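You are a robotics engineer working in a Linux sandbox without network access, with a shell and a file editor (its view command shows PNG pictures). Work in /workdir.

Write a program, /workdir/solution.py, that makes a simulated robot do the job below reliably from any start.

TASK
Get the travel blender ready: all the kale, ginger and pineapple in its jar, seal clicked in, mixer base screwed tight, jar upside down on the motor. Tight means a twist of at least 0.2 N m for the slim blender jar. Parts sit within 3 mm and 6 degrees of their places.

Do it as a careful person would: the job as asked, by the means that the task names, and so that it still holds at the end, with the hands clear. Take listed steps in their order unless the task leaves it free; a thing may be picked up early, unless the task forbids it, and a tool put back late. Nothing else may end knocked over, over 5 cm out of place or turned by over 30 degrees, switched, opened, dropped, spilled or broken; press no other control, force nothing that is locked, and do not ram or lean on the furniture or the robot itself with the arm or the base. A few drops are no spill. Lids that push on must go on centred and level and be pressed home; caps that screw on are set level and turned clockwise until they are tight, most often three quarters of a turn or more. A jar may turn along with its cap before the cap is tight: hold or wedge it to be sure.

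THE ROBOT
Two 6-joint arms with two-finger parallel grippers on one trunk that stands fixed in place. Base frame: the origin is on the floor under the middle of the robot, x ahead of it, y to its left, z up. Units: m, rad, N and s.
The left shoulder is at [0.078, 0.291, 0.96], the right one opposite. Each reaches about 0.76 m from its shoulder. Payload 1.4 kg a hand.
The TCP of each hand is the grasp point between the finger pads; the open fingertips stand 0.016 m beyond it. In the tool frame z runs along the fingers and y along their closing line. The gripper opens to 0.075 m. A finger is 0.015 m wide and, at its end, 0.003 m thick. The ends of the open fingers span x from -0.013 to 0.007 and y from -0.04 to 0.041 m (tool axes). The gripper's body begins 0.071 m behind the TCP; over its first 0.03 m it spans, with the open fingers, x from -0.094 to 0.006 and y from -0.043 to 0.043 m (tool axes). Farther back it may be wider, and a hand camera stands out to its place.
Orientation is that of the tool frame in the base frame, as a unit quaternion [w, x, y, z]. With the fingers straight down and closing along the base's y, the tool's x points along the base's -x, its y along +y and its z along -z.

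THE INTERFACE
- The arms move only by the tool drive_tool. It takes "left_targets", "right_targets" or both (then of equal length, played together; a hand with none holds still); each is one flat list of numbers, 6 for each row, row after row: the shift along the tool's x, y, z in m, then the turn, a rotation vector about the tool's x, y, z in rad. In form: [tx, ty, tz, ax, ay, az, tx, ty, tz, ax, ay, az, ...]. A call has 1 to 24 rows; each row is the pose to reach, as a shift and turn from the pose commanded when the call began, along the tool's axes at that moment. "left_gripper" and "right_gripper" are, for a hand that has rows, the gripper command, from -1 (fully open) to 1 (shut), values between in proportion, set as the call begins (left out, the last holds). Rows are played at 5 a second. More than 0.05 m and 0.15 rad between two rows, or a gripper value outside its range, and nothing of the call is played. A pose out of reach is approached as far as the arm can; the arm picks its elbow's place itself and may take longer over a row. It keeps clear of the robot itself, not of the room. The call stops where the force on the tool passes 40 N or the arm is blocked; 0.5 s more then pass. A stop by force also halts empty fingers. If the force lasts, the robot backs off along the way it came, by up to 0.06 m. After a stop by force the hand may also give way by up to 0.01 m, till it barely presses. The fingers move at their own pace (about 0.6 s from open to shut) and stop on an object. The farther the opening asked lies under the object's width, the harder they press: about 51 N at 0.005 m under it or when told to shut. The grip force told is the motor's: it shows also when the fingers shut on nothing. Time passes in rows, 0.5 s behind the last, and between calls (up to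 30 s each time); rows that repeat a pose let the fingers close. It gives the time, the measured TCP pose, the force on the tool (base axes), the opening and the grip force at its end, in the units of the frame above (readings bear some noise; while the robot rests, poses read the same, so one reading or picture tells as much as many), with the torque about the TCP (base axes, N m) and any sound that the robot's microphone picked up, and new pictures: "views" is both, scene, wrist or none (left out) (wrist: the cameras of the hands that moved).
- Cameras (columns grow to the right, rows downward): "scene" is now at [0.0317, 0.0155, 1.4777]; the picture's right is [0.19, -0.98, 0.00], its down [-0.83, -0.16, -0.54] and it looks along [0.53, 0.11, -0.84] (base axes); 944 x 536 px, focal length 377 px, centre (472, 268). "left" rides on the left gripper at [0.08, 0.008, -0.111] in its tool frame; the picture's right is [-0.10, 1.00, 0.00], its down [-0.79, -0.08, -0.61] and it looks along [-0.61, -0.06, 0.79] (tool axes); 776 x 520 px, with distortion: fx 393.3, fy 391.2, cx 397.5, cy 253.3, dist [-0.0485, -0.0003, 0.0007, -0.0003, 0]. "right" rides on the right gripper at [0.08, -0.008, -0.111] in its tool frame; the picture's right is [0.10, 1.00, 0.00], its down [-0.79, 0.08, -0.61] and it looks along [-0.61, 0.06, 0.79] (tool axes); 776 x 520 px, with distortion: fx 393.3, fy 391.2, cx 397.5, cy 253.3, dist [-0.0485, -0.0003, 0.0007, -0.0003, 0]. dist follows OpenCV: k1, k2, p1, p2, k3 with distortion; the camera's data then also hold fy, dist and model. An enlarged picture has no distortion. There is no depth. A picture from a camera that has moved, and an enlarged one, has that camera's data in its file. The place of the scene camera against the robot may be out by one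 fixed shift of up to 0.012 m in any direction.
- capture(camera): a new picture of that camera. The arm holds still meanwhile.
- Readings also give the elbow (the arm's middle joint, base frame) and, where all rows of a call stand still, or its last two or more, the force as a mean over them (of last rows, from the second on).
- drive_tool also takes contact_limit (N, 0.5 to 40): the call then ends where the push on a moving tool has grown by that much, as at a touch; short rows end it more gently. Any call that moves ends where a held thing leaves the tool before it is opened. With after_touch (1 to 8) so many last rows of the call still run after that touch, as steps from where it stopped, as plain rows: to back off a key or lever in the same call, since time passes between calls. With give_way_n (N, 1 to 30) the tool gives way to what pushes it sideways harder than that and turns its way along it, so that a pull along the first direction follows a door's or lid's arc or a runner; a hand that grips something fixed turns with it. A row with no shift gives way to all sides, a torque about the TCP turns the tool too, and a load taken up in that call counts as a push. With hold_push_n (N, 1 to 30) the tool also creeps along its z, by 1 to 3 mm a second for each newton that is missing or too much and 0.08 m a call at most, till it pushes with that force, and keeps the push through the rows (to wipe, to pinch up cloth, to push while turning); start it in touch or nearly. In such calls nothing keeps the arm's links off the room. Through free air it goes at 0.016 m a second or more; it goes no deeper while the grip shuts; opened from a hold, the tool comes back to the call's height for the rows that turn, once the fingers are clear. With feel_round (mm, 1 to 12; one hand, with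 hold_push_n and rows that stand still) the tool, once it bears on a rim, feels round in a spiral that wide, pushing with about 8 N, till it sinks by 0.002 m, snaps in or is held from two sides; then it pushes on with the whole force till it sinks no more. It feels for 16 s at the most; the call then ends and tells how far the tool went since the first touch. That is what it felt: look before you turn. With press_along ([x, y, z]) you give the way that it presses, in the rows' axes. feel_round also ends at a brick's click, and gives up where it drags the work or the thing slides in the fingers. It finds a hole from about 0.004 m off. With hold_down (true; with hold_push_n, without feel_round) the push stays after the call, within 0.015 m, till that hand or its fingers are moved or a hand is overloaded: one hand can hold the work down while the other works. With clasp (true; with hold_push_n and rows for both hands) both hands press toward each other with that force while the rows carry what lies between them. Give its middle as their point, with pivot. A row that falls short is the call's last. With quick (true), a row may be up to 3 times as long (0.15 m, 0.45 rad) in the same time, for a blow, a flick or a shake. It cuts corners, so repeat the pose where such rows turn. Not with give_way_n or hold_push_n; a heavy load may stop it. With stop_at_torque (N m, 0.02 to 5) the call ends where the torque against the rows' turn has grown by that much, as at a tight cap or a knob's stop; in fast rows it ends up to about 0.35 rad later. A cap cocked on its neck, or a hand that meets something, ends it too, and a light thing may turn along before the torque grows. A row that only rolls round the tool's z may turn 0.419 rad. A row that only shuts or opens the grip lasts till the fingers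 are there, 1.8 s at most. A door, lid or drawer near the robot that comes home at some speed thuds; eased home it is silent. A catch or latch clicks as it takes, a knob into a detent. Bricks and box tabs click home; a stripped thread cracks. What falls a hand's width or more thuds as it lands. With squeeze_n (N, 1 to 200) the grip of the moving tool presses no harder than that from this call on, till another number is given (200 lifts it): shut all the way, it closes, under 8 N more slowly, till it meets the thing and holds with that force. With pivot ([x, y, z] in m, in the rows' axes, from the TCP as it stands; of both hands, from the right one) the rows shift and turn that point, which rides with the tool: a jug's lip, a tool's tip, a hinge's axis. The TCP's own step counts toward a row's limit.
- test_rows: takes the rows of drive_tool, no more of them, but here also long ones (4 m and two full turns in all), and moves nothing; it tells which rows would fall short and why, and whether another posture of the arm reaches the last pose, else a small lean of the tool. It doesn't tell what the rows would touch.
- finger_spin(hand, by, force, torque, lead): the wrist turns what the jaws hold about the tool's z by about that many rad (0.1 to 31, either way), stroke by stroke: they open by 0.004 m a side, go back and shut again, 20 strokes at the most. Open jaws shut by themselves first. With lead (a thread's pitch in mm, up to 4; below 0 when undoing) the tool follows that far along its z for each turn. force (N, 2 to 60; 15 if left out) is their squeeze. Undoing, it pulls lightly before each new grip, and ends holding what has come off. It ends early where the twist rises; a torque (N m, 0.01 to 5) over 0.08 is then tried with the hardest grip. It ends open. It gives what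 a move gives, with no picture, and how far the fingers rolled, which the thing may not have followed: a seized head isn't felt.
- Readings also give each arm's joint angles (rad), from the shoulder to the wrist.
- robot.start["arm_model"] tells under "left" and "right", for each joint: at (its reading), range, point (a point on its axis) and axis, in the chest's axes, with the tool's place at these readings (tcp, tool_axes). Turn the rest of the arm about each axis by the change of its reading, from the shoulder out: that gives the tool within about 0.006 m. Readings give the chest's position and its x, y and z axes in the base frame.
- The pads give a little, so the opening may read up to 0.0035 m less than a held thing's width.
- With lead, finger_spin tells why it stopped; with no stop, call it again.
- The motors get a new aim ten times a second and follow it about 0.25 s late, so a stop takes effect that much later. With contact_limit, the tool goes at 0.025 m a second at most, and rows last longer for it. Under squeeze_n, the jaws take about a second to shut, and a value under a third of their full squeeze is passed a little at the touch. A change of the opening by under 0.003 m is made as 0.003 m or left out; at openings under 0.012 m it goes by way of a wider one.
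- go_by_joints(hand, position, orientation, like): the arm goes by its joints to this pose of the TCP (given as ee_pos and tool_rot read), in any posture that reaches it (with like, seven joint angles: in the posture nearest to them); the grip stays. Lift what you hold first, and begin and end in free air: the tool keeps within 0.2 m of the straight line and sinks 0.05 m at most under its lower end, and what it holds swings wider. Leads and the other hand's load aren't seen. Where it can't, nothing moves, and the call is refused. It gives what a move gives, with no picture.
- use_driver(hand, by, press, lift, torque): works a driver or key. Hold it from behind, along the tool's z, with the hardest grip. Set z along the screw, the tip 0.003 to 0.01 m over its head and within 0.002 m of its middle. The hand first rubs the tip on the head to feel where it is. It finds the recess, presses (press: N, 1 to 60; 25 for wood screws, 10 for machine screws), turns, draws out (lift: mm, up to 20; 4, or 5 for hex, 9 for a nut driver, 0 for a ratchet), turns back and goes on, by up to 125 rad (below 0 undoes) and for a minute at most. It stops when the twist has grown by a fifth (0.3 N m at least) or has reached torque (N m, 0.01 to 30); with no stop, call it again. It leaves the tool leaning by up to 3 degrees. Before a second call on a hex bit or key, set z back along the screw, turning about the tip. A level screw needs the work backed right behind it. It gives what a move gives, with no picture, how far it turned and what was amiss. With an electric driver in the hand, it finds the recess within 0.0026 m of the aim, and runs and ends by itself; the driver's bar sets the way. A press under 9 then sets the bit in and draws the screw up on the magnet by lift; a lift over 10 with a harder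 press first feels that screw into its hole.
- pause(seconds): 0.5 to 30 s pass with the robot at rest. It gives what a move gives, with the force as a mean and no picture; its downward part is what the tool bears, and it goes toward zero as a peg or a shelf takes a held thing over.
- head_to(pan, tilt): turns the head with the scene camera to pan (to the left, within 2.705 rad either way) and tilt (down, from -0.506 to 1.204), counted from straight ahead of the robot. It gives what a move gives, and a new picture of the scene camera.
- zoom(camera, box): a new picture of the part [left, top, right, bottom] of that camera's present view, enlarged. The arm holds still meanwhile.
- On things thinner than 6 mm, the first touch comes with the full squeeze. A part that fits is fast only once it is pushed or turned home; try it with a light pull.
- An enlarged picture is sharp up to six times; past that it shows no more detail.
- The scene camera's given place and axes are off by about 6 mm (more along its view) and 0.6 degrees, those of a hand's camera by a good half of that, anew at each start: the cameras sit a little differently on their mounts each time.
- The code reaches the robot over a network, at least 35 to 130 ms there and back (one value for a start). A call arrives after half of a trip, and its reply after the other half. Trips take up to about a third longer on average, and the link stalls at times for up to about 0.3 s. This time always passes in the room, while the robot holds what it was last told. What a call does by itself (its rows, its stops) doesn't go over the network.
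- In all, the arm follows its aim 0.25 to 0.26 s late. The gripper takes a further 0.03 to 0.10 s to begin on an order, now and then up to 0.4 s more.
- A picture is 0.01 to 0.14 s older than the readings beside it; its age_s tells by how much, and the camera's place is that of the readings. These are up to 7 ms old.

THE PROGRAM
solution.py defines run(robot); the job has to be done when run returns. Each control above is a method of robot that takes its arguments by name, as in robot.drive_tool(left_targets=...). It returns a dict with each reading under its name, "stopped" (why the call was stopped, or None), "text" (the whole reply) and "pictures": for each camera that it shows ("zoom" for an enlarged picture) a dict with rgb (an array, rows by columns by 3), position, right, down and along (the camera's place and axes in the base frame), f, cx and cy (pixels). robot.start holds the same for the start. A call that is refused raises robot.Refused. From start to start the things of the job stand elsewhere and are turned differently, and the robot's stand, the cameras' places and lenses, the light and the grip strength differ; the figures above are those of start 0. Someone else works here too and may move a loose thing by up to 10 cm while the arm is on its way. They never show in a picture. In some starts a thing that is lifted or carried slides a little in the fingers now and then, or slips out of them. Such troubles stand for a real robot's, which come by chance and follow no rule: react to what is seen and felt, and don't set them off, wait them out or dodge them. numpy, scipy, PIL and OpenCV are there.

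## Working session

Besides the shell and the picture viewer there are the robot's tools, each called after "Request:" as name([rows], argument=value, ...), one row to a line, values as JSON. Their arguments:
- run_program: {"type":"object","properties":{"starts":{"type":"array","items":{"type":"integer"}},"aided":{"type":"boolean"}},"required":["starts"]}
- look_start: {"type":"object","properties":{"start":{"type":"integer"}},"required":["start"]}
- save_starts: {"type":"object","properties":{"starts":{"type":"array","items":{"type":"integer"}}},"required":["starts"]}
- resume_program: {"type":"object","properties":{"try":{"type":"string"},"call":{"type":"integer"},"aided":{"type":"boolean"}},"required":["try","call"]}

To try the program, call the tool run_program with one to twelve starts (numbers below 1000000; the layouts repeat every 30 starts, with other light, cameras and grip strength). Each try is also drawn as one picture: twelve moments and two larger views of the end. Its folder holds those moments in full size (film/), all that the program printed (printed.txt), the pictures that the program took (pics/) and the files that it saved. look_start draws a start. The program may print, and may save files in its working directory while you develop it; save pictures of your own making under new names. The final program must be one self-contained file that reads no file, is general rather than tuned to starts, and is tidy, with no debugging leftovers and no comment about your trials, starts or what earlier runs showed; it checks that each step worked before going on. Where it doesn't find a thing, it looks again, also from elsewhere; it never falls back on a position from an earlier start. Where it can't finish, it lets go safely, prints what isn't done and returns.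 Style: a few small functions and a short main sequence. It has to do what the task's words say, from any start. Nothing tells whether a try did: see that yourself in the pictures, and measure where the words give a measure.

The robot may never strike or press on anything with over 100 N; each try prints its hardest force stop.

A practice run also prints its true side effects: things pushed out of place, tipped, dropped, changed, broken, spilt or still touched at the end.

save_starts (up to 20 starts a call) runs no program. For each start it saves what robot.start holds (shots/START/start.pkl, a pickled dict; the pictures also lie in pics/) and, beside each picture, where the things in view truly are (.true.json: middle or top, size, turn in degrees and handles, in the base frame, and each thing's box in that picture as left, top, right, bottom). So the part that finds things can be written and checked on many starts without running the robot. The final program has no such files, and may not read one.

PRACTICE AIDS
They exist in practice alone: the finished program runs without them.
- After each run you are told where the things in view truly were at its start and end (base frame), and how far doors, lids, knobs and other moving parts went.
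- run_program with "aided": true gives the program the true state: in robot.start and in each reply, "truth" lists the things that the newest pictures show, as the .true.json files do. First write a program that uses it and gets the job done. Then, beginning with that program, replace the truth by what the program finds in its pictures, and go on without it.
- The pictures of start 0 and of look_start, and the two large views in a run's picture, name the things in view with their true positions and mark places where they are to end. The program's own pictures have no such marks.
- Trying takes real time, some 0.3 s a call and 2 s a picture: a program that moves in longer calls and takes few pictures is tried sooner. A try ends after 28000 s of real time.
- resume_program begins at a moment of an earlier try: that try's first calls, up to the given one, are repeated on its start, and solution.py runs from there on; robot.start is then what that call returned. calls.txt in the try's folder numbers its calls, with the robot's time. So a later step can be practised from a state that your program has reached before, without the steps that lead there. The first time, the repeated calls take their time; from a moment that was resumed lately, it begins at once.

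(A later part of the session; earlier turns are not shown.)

```bash
cd /workdir/dev && wc -l p*.py && cat p9_steps.py
```

```text
  136 p1_geometry.py
   97 p2_views.py
   96 p3_outlines.py
  107 p4_room.py
  135 p5_calibration.py
  221 p6_motion.py
  236 p7_looking.py
  247 p8_handling.py
  369 p9_steps.py
 1644 total
# ---------------------------------------------------------------- the food

BASE_HOLD = shift(z=0.008)
ON_JAR = upside_down(BLENDER_H)
STEADYING = ANY_TURN, *GRIPS["blender"][:3]
STROKE = 1.6


def best_drop(rig, hand):
    """The pose of the tool that holds a piece just over the jar's mouth."""
    def rate(heading, slant, height):
        G = shift(*rig.the("jar").at) @ hold("kale", heading, slant, JAR_H + height, 0)[0]
        return rig.comfort(hand, [G, LIFT @ G], GRIPS["kale"].opening) * (1.2 - 15 * height - 0.15 * slant), G

    return choose(rate, ANY_TURN, (0, 0.9), (0.012, 0.022))


def screwing(rig, spots, limit, holder, turn, *way):
    """The comfort of screwing at the spots, the grasps that hold the jar and the poses at which the other hand's strokes begin."""
    H, liking = hold("blender", *way)
    holds, firsts = shift(*spots.T) @ H, shift(*spots.T) @ spin(turn) @ ON_JAR @ BASE_HOLD
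    strokes = [firsts @ spin(angle) for angle in np.linspace(0, STROKE, 4)] + [LIFT @ firsts, LIFT @ firsts @ spin(STROKE)]
    ignore = [*rig.all("jar", "blender", "base", *FOOD), *rig.held.values()]
    limit = np.minimum(np.minimum(limit, np.sign(liking)), rig.ease(OTHER[holder], strokes))
    comfort = rig.comfort(holder, [holds, holds @ BACK], FULL_OPENING, ignore, limit=limit)
    return rig.comfort(OTHER[holder], strokes, FULL_OPENING, ignore, rig.calibration.joints(holder, holds)[0], comfort), holds, firsts


def best_screwing(rig, jar):
    return either_hand(partial(screwing, rig, jar.at, float(jar.upright)), ANY_TURN, *STEADYING)


def bring_jar(rig, jar, away_from=()):
    """Stands the jar where both hands can work at it."""
    def rate(holder, x, y, *rest):
        spots, limit = footing(rig, jar, x, y)
        limit = np.min([limit] + [norm(spots - other.at) / 0.2 - 0.4 for other in away_from], 0)
        return screwing(rig, spots, limit, holder, *rest)[0], spots

    relocate(rig, jar, insist(either_hand(rate, *WORK_AREA, ANY_TURN, *STEADYING), "stand the jar")[1])
    survey(rig)


def next_piece(rig):
    """A piece of food that is easy to take or else the easiest, with the grasp and the hand for it."""
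    choices = []
    for hand, piece in sorted(product(SIDE, rig.all(*FOOD)), key=lambda pair: norm(pair[1].at - [0.1, 0.3 * SIDE[pair[0]], TABLE])):
        choices.append((*best_grasp(rig, hand, piece), hand, piece))
        if choices[-1][0] > 0.8:
            break
    return max(choices, key=lambda choice: choice[0])


def put_in(rig, G, hand, piece):
    """Drops a piece of food into the jar."""
    jar = rig.the("jar")
    (drop,) = insist(best_drop(rig, hand), "reach over the jar")
    rig.expected[piece.kind] = len(rig.all(piece.kind))
    take(rig, hand, piece, G)
    try:
        rig.travel(hand, LIFT @ drop)
        drop = confirm(rig, hand, jar) @ drop
        rig.move(hand, drop, 0.6, within=0.0012)
        let_go(rig, hand, inv(drop) @ LIFT @ drop)
    finally:
        let_go_over_jar = not rig.holds(hand) and norm((rig.tool(hand) - drop)[:2, 3]) < 0.06
        rig.expected[piece.kind] -= int(let_go_over_jar)


def look_for_strays(rig):
    """Looks round the jar for pieces that missed it, and keeps those that a hand can get at."""
    spots = rig.room.surface(rig.room.spots())
    for _, view in zip(range(2), viewpoints(rig)):
        for kind, count in FOOD.items():
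            sight(rig, view, kind, count, spots[norm(spots - rig.the("jar").at) < 0.2])
    for piece in rig.all(*FOOD):
        if max(best_grasp(rig, hand, piece)[0] for hand in SIDE) <= 0:
            print(f"Something like {piece.kind} lies out of reach beside the jar.")
            rig.things.remove(piece)


def fill_jar(rig):
    if min(best_screwing(rig, rig.the("jar"))[0], *(best_drop(rig, hand)[0] for hand in SIDE)) < 0.4:
        bring_jar(rig, rig.the("jar"))
    for _ in range(12):
        if not rig.all(*FOOD):
            look_for_strays(rig)
        if not rig.all(*FOOD):
            return
        score, G, hand, piece = next_piece(rig)
        if score > 0:
            put_in(rig, G, hand, piece)
        elif norm(piece.at - rig.the("jar").at) < 0.15:
            bring_jar(rig, rig.the("jar"), rig.all(*FOOD))
        else:
            rig.doubted.append(piece)
            raise Failed(f"the {piece.kind} is out of reach")
    raise Failed("food is left on the table")

# ---------------------------------------------------------------- the seal


BORE_OPENING = 0.0395


def over_base(at, heading, height):
    """The pose of the tool with the fingertips so high over the rim of a base that stands there."""
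    return shift(*(at + (BASE_H + height) * UP).T) @ pose(aim(heading, 0)) @ shift(z=-0.016)


def in_bore(at, heading, height):
    """Likewise, but leaning so that the fingers, which widen backward, fit into the bore."""
    return over_base(at, heading, height) @ pose(rot([0, -0.22, 0]), [0.007, 0, 0.016]) @ shift(x=-0.005, z=-0.016)


def sealing(rig, at, limit, hand, heading, side):
    """How well the hand can sweep over the rim in two directions and press into the bore; and these directions."""
    across = heading + np.sign(side) * np.pi / 2
    stages = [over_base(at, way, height) for way in (heading, across) for height in (0, 0.04)] + [in_bore(at, heading, -0.014)]
    return rig.comfort(hand, stages, 0.07, rig.all("base"), limit=limit), heading, across


def best_sealing(rig, base):
    return either_hand(partial(sealing, rig, base.at, float(base.upright)), ANY_TURN, (-1, 1))


def bring_base(rig, base):
    """Stands the base where the seal can be pressed in."""
    def rate(hand, x, y, *rest):
        spots, limit = footing(rig, base, x, y)
        return sealing(rig, spots, limit, hand, *rest)[0], spots

    relocate(rig, base, insist(either_hand(rate, *WORK_AREA, ANY_TURN, (-1, 1)), "stand the base")[1])
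    survey(rig)


def examine_ring(rig, ring):
    """Looks at the ring from two sides, since it may lie on its rest, on the table or aslant between them."""
    def rate(hand, heading, slant, roll):
        G = shift(*ring.at) @ pose(aim(heading, slant, roll)) @ shift(z=-0.07)
        clear = in_sight(rig, (G @ rig.calibration.mounts[hand])[:, :3, 3], ring.at)
        return rig.comfort(hand, [G], GRIPS["ring"].opening) * np.where(clear, 1, 0.2) * (1.1 + 0.5 * (G[:, 2, 0] - np.sin(slant)) / 2), G

    hand, G = insist(either_hand(rate, ANY_TURN, (0, 1.2), (-1.7, 1.7)), "look at the ring")
    views = [close_up(rig, ring)]
    rig.travel(hand, G, GRIPS["ring"].opening)
    views.append(look(rig, hand))
    ray = (ring.at - rig.head.T[:3, 3]) / (rig.head.T[2, 3] - ring.at[2])
    fits = [fit(views, SHAPES["ring"], shift(*sink * ray) @ ring.T, [0.15, 0.15, 0, 0.004, 0.004, 0.004]) for sink in (0, REST / 2, REST)]
    _, ring.T = max(fits, key=lambda found: found[0])
    for level in rig.room.surface(ring.at)[2] + np.array([0, REST]):
        if ring.T[2, 2] > 0.995 and abs(ring.at[2] - level) < 0.004:
            ring.T = shift(*ring.at[:2], level)
    place_rest(rig, views[0], ring)


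def lay_seal(rig):
    """Takes the ring by its wall and lets it go just over the rim of the base."""
    ring, base = rig.the("ring"), rig.the("base")
    examine_ring(rig, ring)

    def rate(hand, turn, *way):
        H, liking = hold("ring", *way)
        here, there = ring.T @ H, shift(*base.at) @ shift(z=BASE_H + 0.0025 + 0.009 * abs(H[:, 2, 1])) @ spin(turn) @ H
        return rig.comfort(hand, [here, here @ BACK, LIFT @ here, there, LIFT @ there], GRIPS["ring"].opening, [ring, base]) * liking, here, there, H

    hand, here, there, H = insist(either_hand(rate, ANY_TURN, *ways_to_hold(ring)), "move the ring")
    take(rig, hand, ring, here)
    rig.expected["ring"] = 0
    there = shift(z=(there @ (inv(H) - ring.T))[2, 3]) @ there
    rig.travel(hand, LIFT @ there)
    confirm(rig, hand, base)
    check_hold(rig, hand)
    G = shift(*(base.at - (there @ ring.T)[:3, 3])[:2]) @ there
    rig.move(hand, shift(z=0.006) @ G, 0.5, within=0.001)
    rig.move(hand, G, 0.4, within=0.001)
    let_go(rig, hand, inv(G) @ LIFT @ G)


def sweep_rim(rig, hand, base, heading):
    """Shuts the fingers just over the rim, so that a ring that hangs on it drops in."""
    rig.move(hand, over_base(base.at, heading, 0.02), opening=0.072)
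    for height in np.arange(-0.0025, 0.008, 0.0015):
        rig.move(hand, over_base(base.at, heading, height), 0.5, within=0.0008)
        passed = rig.grip(hand, 0.049, 5) < 0.056
        rig.grip(hand, 0.068)
        if passed:
            break
    rig.move(hand, over_base(base.at, heading, 0.03))


def between_blades(rig, hand, base):
    """The heading at which the fingers can go down the bore between the four blades."""
    view, points = look(rig, hand), apply(base.T, lathe(*[(r, BLADE_H) for r in np.linspace(0.006, 0.015, 10)]))[None]
    steel = view.sample("light", points) - view.sample("teal", points)
    blade = np.angle(np.mean((steel - steel.mean()) * np.exp(4j * bearing(points - base.at)))) / 4

    def rate(heading):
        comfort = rig.comfort(hand, [in_bore(base.at, heading, height) for height in (-0.014, 0.04)], BORE_OPENING, [base])
        return np.minimum(comfort / 0.6, 1) * (0.02 + np.sin(2 * (heading - blade)) ** 2) * (1 - 0.02 * norm(offset(in_bore(base.at, heading, 0), rig.tool(hand)))), heading

    return insist(choose(rate, ANY_TURN), "reach into the base")[0]


def press_seal(rig):
    """Centres the ring and presses it down the bore, with a fingertip on either side, till it clicks."""
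    base = rig.the("base")
    hand, heading, across = insist(best_sealing(rig, base), "press the seal in")
    park(rig, OTHER[hand])
    rig.travel(hand, over_base(base.at, across, 0.04))
    confirm(rig, hand, base)
    if not shows_ring(look(rig, hand), base):
        rig.expected["ring"] = 1
        raise Failed("the ring is not on the base")
    sweep_rim(rig, hand, base, across)
    sweep_rim(rig, hand, base, heading)
    confirm(rig, hand, base)
    heading = between_blades(rig, hand, base)
    rig.travel(hand, in_bore(base.at, heading, 0.03), BORE_OPENING)
    confirm(rig, hand, base)
    rig.move(hand, in_bore(base.at, heading, 0.002), 0.5, within=0.0007)
    for force in (10, 16, 22):
        if "snap" not in rig.heard:
            rig.press(hand, force)
            print("pressed", force, (rig.tool(hand)[:3, 3] - in_bore(base.at, heading, 0)[:3, 3]) * 1000, rig.opening(hand))
    rig.move(hand, shift(z=0.005) @ rig.tool(hand), 0.4)
    rig.grip(hand, BORE_OPENING - 0.005)
    rig.move(hand, shift(z=0.045) @ rig.tool(hand), 0.5)


def fit_seal(rig):
    if "snap" not in rig.heard:
        if best_sealing(rig, rig.the("base"))[0] < 0.4:
            bring_base(rig, rig.the("base"))
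        if rig.all("ring"):
            lay_seal(rig)
        press_seal(rig)
    if "snap" not in rig.heard:
        raise Failed("the seal did not click")

# ---------------------------------------------------------------- the base and the motor


def seat(rig, hand, goal, depth):
    """Lowers a held thing into a socket of that depth, to the goal but for a turn. From the rim it lifts, looks and tries again."""
    thing = rig.held[hand]
    for miss in range(4):
        check_hold(rig, hand)
        G = shift(*RANDOM.normal(0, 0.001 * miss, 2)) @ goal @ spin(bearing((inv(goal) @ rig.carried(hand).T)[:3, 0])) @ inv(thing.T)
        rig.move(hand, shift(z=depth + 0.008) @ G, 0.5, within=0.0008)
        rig.press(hand, 5)
        short = rig.tool(hand)[2, 3] - G[2, 3]
        print("seat", (rig.tool(hand)[:3, 3] - G[:3, 3]) * 1000)
        if short < 0.6 * depth:
            return
        thing.T = inv(rig.tool(hand)) @ shift(z=depth - short) @ rig.carried(hand).T
        rig.move(hand, shift(z=0.015) @ rig.tool(hand), 0.5)
    raise Failed(f"the {thing.kind} did not go home")


def is_tight(rig, hand):
    """Twists on in small steps, till both wrists feel twice the twist that is asked for."""
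    for _ in range(3):
        reply = rig.rows(hand, spin([0.05] * 3))
        print("twist", reply[hand + "_wrist_torque"], reply[OTHER[hand] + "_wrist_torque"])
        if min(reply[hand + "_wrist_torque"][2], -reply[OTHER[hand] + "_wrist_torque"][2]) > 0.45:
            return True
    return False


def stroke(rig, hand, axis=np.eye(4), **options):
    """Turns the base clockwise as far as the wrist goes, and lets go of it. It is tight if it resists right from a fresh grip."""
    before = rig.tool(hand)
    q = rig.calibration.joints(hand, before @ axis @ spin(np.linspace(0, STROKE, 21)[1:]) @ inv(axis))[0]
    stopped = rig.rows(hand, inv(chain(hand, rig.q(hand))[-1]) @ chain(hand, q)[-1], stop_at_torque=0.35, **options)["stopped"]
    print("stroke", -offset(rig.tool(hand), before)[2], stopped)
    tight = stopped and abs(offset(rig.tool(hand), before)[2]) < STROKE / 2 and is_tight(rig, hand)
    rig.grip(hand, FULL_OPENING)
    rig.move(hand, shift(z=0.032) @ rig.tool(hand))
    return tight


def set_base_on(rig, hand):
    """Sets the base level on the jar that the other hand holds, and starts its thread. From then on the two are one thing."""
    base, jar = rig.held[hand], rig.held[OTHER[hand]]
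    seat(rig, hand, shift(*rig.carried(OTHER[hand]).at) @ ON_JAR, 0.012)
    rig.held = {hand: None, OTHER[hand]: Thing("blender", jar.T)}
    rig.expected = {"motor": 1, "blender": 1}
    rig.upset.add("blender")
    stroke(rig, hand, base.T, hold_push_n=4)


def screw_base(rig):
    """One hand holds the jar on the table while the other turns the base, stroke by stroke."""
    if best_screwing(rig, rig.the("jar", "blender"))[0] < 0.2:
        bring_jar(rig, rig.the("jar", "blender"))
    for base in rig.all("base"):
        if base.lies:
            bring_base(rig, base)
    jar = rig.the("jar", "blender")
    spot, (holder, steady, first) = jar.at, insist(best_screwing(rig, jar), "screw the base on")
    turner = OTHER[holder]
    if rig.all("base"):
        fetch(rig, turner, rig.the("base"), BASE_HOLD)
    grasp(rig, holder, jar, steady)
    G = shift(*(rig.carried(holder).at - spot)[:2]) @ first
    rig.travel(turner, shift(z=0.045) @ G)
    if rig.held[turner]:
        set_base_on(rig, turner)
    for _ in range(10):
        G = shift(*(rig.carried(holder).at - spot)[:2]) @ first
        rig.move(turner, shift(z=0.03) @ G, within=0.002, opening=FULL_OPENING)
        rig.move(turner, G, 0.6, within=0.0015)
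        rig.grip(turner, 0, GRIPS["base"].squeeze)
        if stroke(rig, turner):
            park(rig, turner)
            return leave(rig, holder)
    raise Failed("the base did not come tight")


def mount(rig):
    """Hands the jar over so that it is held by its foot, and lowers its base into the motor."""
    blender, motor = rig.the("blender"), rig.the("motor")
    goal = shift(*motor.at) @ shift(z=MOTOR_H - WELL_DEPTH) @ ON_JAR

    def rate(hand, heading, slant):
        H = pose(aim(heading, slant - np.pi), vector(0, 0, 0.022)) @ shift(z=-0.002)
        G = goal @ H
        return rig.comfort(hand, [G, G @ BACK, shift(z=0.06) @ G], FULL_OPENING, [blender]) * (1 - 0.2 * abs(slant - 0.4)), G, H

    hand, G, new_hold = insist(either_hand(rate, ANY_TURN, (0, 1.2)), "reach over the motor")
    fetch(rig, hand, blender, new_hold)
    rig.travel(hand, shift(z=0.06) @ G)
    goal = confirm(rig, hand, motor) @ goal
    seat(rig, hand, goal, WELL_DEPTH)
    let_go(rig, hand)
    rig.things.append(Thing("blender", goal))
    park(rig)
    if not shows_base(close_up(rig, motor), motor):
        raise Failed("the jar does not stand on the motor")

# ---------------------------------------------------------------- the job


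def attempt(rig, step):
    """Does a step, beginning anew with free hands and a fresh look whenever something goes wrong."""
    for _ in range(8):
        try:
            if step is not calibrate:
                free_hands(rig)
                survey(rig)
            step(rig)
            return True
        except Failed as failure:
            print(f"Trying again, since {failure}.")
    return False


def run(robot):
    rig = Rig(robot)
    steps = [(calibrate, "finding the table"), (fill_jar, "filling the jar"), (fit_seal, "clicking the seal in"),
             (screw_base, "screwing the base tight"), (mount, "setting the jar on the motor")]
    while steps and attempt(rig, steps[0][0]):
        steps.pop(0)
    if steps:
        print("Not done: " + ", ".join(name for _, name in steps) + ".")
        if rig.room:
            with suppress(Failed):
                free_hands(rig)
```

```bash
cd /workdir/dev && cat p8_handling.py
```

```text
# ---------------------------------------------------------------- taking, setting down and handing over

BACK, LIFT = shift(z=-0.06), shift(z=0.04)
ANY_TURN, WORK_AREA = (-np.pi, np.pi), ((0.2, 0.55), (-0.35, 0.35))
Grip = namedtuple("Grip", "slants heights rolls depth opening squeeze width")
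GRIPS = {"ring": Grip((0.1, 1.2), (RING_H / 2, RING_H / 2), (-2, 2), 0.0127, 0.015, 12, 0.0051),
         "base": Grip((0, 1.0), (0.02, 0.022), (0, 0), 0.006, FULL_OPENING, 30, 0.059),
         "jar": Grip((0.7, 1.6), (0.06, 0.12), (0, 0), 0.006, FULL_OPENING, 40, 0.059),
         "blender": Grip((0.7, 1.6), (0.075, 0.12), (0, 0), 0.006, FULL_OPENING, 45, 0.059),
         **dict.fromkeys(FOOD, Grip((0, 1.0), (0.0115, 0.015), (-1.8, 1.8), 0.009, 0.044, 4.5, 0.022))}


def choose(rate, *ranges):
    """Tries values within the ranges at random, then round the best ones. Gives what `rate` tells of the best: its score comes first."""
    low, high = np.transpose(ranges)
    tries = RANDOM.uniform(low, high, (2000 * len(ranges), len(ranges)))
    for spread in (0.07, 0.03, 0.012, 0.005, 0):
        results = rate(*tries.T)
        order = np.argsort(-results[0])
        if results[0].max() > 0.9 or results[0].max() < -60 * spread:
            break
        tries = np.r_[tries[order[:8]], tries[order[:8].repeat(24)] + spread * (high - low) * RANDOM.normal(size=(192, len(ranges)))].clip(low, high)
    return [result[order[0]] for result in results]


def either_hand(rate, *ranges):
    """Like `choose`, for the hand that does it best, which is given right after the score."""
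    (score, *results), hand = max(((choose(partial(rate, hand), *ranges), hand) for hand in SIDE), key=lambda found: found[0][0])
    return score, hand, *results


def insist(choice, what):
    if choice[0] <= 0:
        raise Failed(f"there is no room to {what}")
    return choice[1:]


def ways_to_hold(thing):
    grip = GRIPS[thing.kind]
    return (ANY_TURN, grip.slants, grip.heights, grip.rolls) if thing.upright or thing.kind == "ring" else (ANY_TURN, (0, np.pi), grip.heights, (0, 2))


def on_wall(T, side):
    """Moves the fingertips from the ring's middle to its wall. Side by side they stay above the rails; one over the other they go deeper."""
    across = T[:, :3, 1]
    rising = unit(UP - across * across[:, 2:])
    rise = 0.0066 * abs(np.sum(rising * T[:, :3, 0], 1)) - 0.0006 - 0.013 * abs(across[:, 2]).clip(max=0.6)
    return pose(p=rise[:, None] * rising - side[:, None] * unit(across * [1, 1, 0]) * (RING_R + RING_HOLE) / 2) @ T


def hold(kind, heading, slant, height, roll):
    """Poses of the tool round a thing, in its own frame, and how well each is liked (below 0: the palm would touch it)."""
    turn = roll if kind in FOOD else roll - np.clip(roll, -0.4, 0.4) if kind == "ring" else np.pi * (roll > 1)
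    T = pose(aim(heading, slant, turn), vector(0, 0, height)) @ shift(z=-GRIPS[kind].depth)
    liking = 1 - 0.15 * (slant - GRIPS[kind].slants[0]) * (kind != "jar") - 0.6 * abs(T[:, 2, 1])
    if kind == "pineapple":
        liking -= 0.5 * np.sin(2 * bearing(T[:, :3, 1])) ** 2
    if kind == "ring":
        T = on_wall(T, np.sign(roll))
    room = box_distance(apply(T, PALM[:, :3]), *Thing(kind, np.eye(4)).box()) - PALM[:, 3]
    return T, liking.clip(0.1) * np.sign(room.min(-1) - 0.004)


def reach(rig, hand, thing, liking, *places):
    """How well the hand can come to the grasps and lift the thing there, and can see a small thing before it takes it."""
    stages = [stage for G in places for stage in (G, G @ BACK, LIFT @ G)]
    if thing.height < 0.03:
        liking = liking * np.where(in_sight(rig, (stages[1] @ rig.calibration.mounts[hand])[:, :3, 3], thing.at), 1, 0.2)
    return rig.comfort(hand, stages, GRIPS[thing.kind].opening, [thing], limit=np.sign(liking)) * abs(liking)


def best_grasp(rig, hand, thing):
    def rate(*way):
        H, liking = hold(thing.kind, *way)
        return reach(rig, hand, thing, liking, thing.T @ H), thing.T @ H

    return choose(rate, *ways_to_hold(thing))


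def close_on(rig, hand, thing, G):
    """Goes the last of the way to the grasp G and shuts the fingers on the thing; gives its pose in the tool's frame."""
    grip, flat, planned = GRIPS[thing.kind], thing.kind == "ring", inv(G) @ thing.T
    width = grip.width * (1 + 0.4 * flat * abs(planned[1, 2]))
    rig.move(hand, G @ shift(z=-0.006), 0.6, within=0.002)
    for _ in range(3):
        rig.move(hand, G, 0.4, within=(0.003, 0.003, 0.0008) if flat else 0.001)
        grasped = inv(rig.tool(hand)) @ thing.T
        a = (rig.tool(hand)[:3, 3] - G[:3, 3]) * 1000
        fits = abs(rig.grip(hand, 0, grip.squeeze) - width) < min(0.007, width / 3)
        print("closed", thing.kind, a.round(1), ((rig.tool(hand)[:3, 3] - G[:3, 3]) * 1000).round(1), rig.opening(hand), "tilt %.2f" % planned[1, 2])
        shallow = flat and G[2, :3] * [1, 0, 1] @ (inv(G) @ rig.tool(hand))[:3, 3] > 0.0013 + 0.002 * abs(planned[1, 2])
        if fits and not shallow:
            grasped[1, 3] = planned[1, 3]
            return grasped
        rig.grip(hand, grip.opening)
        if not shallow:
            break
    rig.move(hand, LIFT @ G @ shift(z=-0.015) if flat else G @ BACK, 0.6)
    raise Failed(f"the fingers did not close on the {thing.kind}")


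def grasp(rig, hand, thing, G):
    """Goes to a standing thing, looks at it once more and takes hold of it."""
    park(rig, OTHER[hand])
    rig.travel(hand, G @ BACK, GRIPS[thing.kind].opening)
    G = confirm(rig, hand, thing) @ G
    rig.upset.add(thing.kind)
    rig.held[hand], thing.T = thing, close_on(rig, hand, thing, G)
    rig.things.remove(thing)


def take(rig, hand, thing, G):
    grasp(rig, hand, thing, G)
    rig.move(hand, LIFT @ rig.tool(hand), 0.6)


def let_go(rig, hand, way=BACK):
    """Opens the fingers and draws them back."""
    thing, rig.held[hand] = rig.held[hand], None
    rig.grip(hand, GRIPS[thing.kind].opening)
    rig.move(hand, rig.tool(hand) @ way, 0.6)


def leave(rig, hand):
    """Lets go of a thing that stands on the table."""
    rig.things.append(rig.carried(hand))
    if rig.carried(hand).upright:
        rig.upset.discard(rig.held[hand].kind)
    let_go(rig, hand)


def set_down(rig, hand, G):
    rig.travel(hand, LIFT @ G)
    rig.press(hand, 4)
    print("set down", (rig.tool(hand)[:3, 3] - G[:3, 3]) * 1000)
    leave(rig, hand)


def footing(rig, thing, x, y):
    """The places on the table or the board, and how well the thing can stand at each: level, with room round it, in reach of both hands."""
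    spots = rig.room.surface(vector(x, y, 0))
    room = np.min([box_distance(spots, *b) for b in rig.room.boxes + [t.box() for t in rig.things if t is not thing]], 0)
    far = norm(vector(x - 0.06, abs(y) + 0.3, 0))
    return spots, np.min([(rig.room.flat_round(spots) - 0.033) / 0.008, (room - 0.04) / 0.05, 0.75 + room, (0.66 - far) / 0.03], 0)


def relocate(rig, thing, spot):
    """Moves a thing to another place on the table."""
    def rate(hand, turn, *way):
        H, liking = hold(thing.kind, *way)
        here, there = thing.T @ H, shift(*spot) @ spin(turn) @ H
        return reach(rig, hand, thing, liking, here, there), here, there

    hand, here, there = insist(either_hand(rate, ANY_TURN, *ways_to_hold(thing)), f"move the {thing.kind}")
    take(rig, hand, thing, here)
    set_down(rig, hand, there)


def put_down(rig, hand):
    """Stands a held thing on a free place, upright if that can be done."""
    def rate(way_up, x, y, turn):
        spots, limit = footing(rig, thing, x, y)
        G = shift(*(spots + 0.004 * UP).T) @ spin(turn) @ way_up @ inv(thing.T)
        return rig.comfort(hand, [G, G @ BACK, LIFT @ G], GRIPS[thing.kind].opening, [thing], limit=limit), G

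    thing, foot = rig.held[hand], rig.carried(hand).at
    if rig.carried(hand).upright and abs(foot - rig.room.surface(foot))[2] < 0.006:
        return leave(rig, hand)
    if thing.kind in ("base", "blender"):
        check_hold(rig, hand)
    choice = choose(partial(rate, np.eye(4)), *WORK_AREA, ANY_TURN)
    if choice[0] <= 0 and thing.kind != "jar":
        choice = choose(partial(rate, upside_down(thing.height)), *WORK_AREA, ANY_TURN)
    set_down(rig, hand, *insist(choice, f"put the {thing.kind} down"))


def draw_back(rig, hand):
    """Takes an empty hand out of whatever it is near, and parks it."""
    if rig.state[hand + "_finger_force"] > 2:
        rig.grip(hand, rig.opening(hand) + 0.016)
    back = rig.tool(hand) @ shift(z=-0.04)
    if rig.clearance(hand, rig.q(hand)) < 0.01 and rig.ease(hand, [back]) > 0:
        rig.move(hand, back, 0.6)
    park(rig, hand)


def free_hands(rig):
    """Parks the empty hands and puts down what is still held."""
    rig.do("pause", seconds=1)
    for hand in SIDE:
        if not rig.holds(hand):
            rig.held[hand] = None
            draw_back(rig, hand)
    for hand in SIDE:
        if rig.held[hand]:
            put_down(rig, hand)


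def offer(rig, giver, new_hold):
    """Holds a thing out, low over the table, for the other hand. Gives that hand's hold, turned about the thing's axis to suit."""
    taker, thing = OTHER[giver], rig.held[giver]

    def rate(x, y, z, heading, slant, roll, turn):
        takes = pose(aim(-SIDE[taker] * heading, slant, roll), vector(x, y, z))
        gives = takes @ inv(thing.T @ spin(turn) @ new_hold)
        comfort = rig.comfort(giver, [gives, gives @ BACK], FULL_OPENING, limit=rig.ease(taker, [takes, takes @ BACK]))
        comfort = rig.comfort(taker, [takes, takes @ BACK], FULL_OPENING, [thing], rig.calibration.joints(giver, gives)[0], comfort)
        parallel = abs(np.sum(takes[:, :3, 1] * gives[:, :3, 1], 1))
        return comfort * (1.84 - z - 0.3 * (parallel if thing.kind == "base" else 1 - parallel)), gives, spin(turn) @ new_hold

    choice = choose(rate, (0.3, 0.48), (-0.12, 0.12), (0.84, 1.05), (0.3, 2.0), (0.2, 1.8), (-1.7, 1.7), ANY_TURN)
    gives, turned_hold = insist(choice, f"hand the {thing.kind} over")
    rig.travel(giver, gives)
    return turned_hold


def hand_over(rig, giver, new_hold):
    """The other hand takes the held thing, with a hold given in the thing's frame."""
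    taker = OTHER[giver]
    for _ in range(3):
        new_hold = offer(rig, giver, new_hold)
        if check_hold(rig, giver) < 0.012:
            break
    rig.travel(taker, rig.carried(giver).T @ new_hold @ BACK, FULL_OPENING)
    check_hold(rig, giver, taker)
    offered = rig.carried(giver)
    rig.move(taker, offered.T @ new_hold @ BACK, 0.6)
    rig.held[taker] = Thing(offered.kind, close_on(rig, taker, offered, offered.T @ new_hold))
    let_go(rig, giver)
    park(rig, giver)


def fetch(rig, hand, thing, new_hold):
    """Gets a thing into the hand with that hold: directly if it can, else by way of the other hand."""
    def rate(turn):
        G = thing.T @ spin(turn) @ new_hold
        return reach(rig, hand, thing, np.ones(len(G)), G), G

    score, G = choose(rate, ANY_TURN)
    if score > 0.3:
        return take(rig, hand, thing, G)
    if best_grasp(rig, OTHER[hand], thing)[0] < 0.3:
        take(rig, hand, thing, *insist(best_grasp(rig, hand, thing), f"take the {thing.kind}"))
        put_down(rig, hand)
        thing = rig.the(thing.kind)
    take(rig, OTHER[hand], thing, *insist(best_grasp(rig, OTHER[hand], thing), f"take the {thing.kind}"))
    hand_over(rig, OTHER[hand], new_hold)
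```

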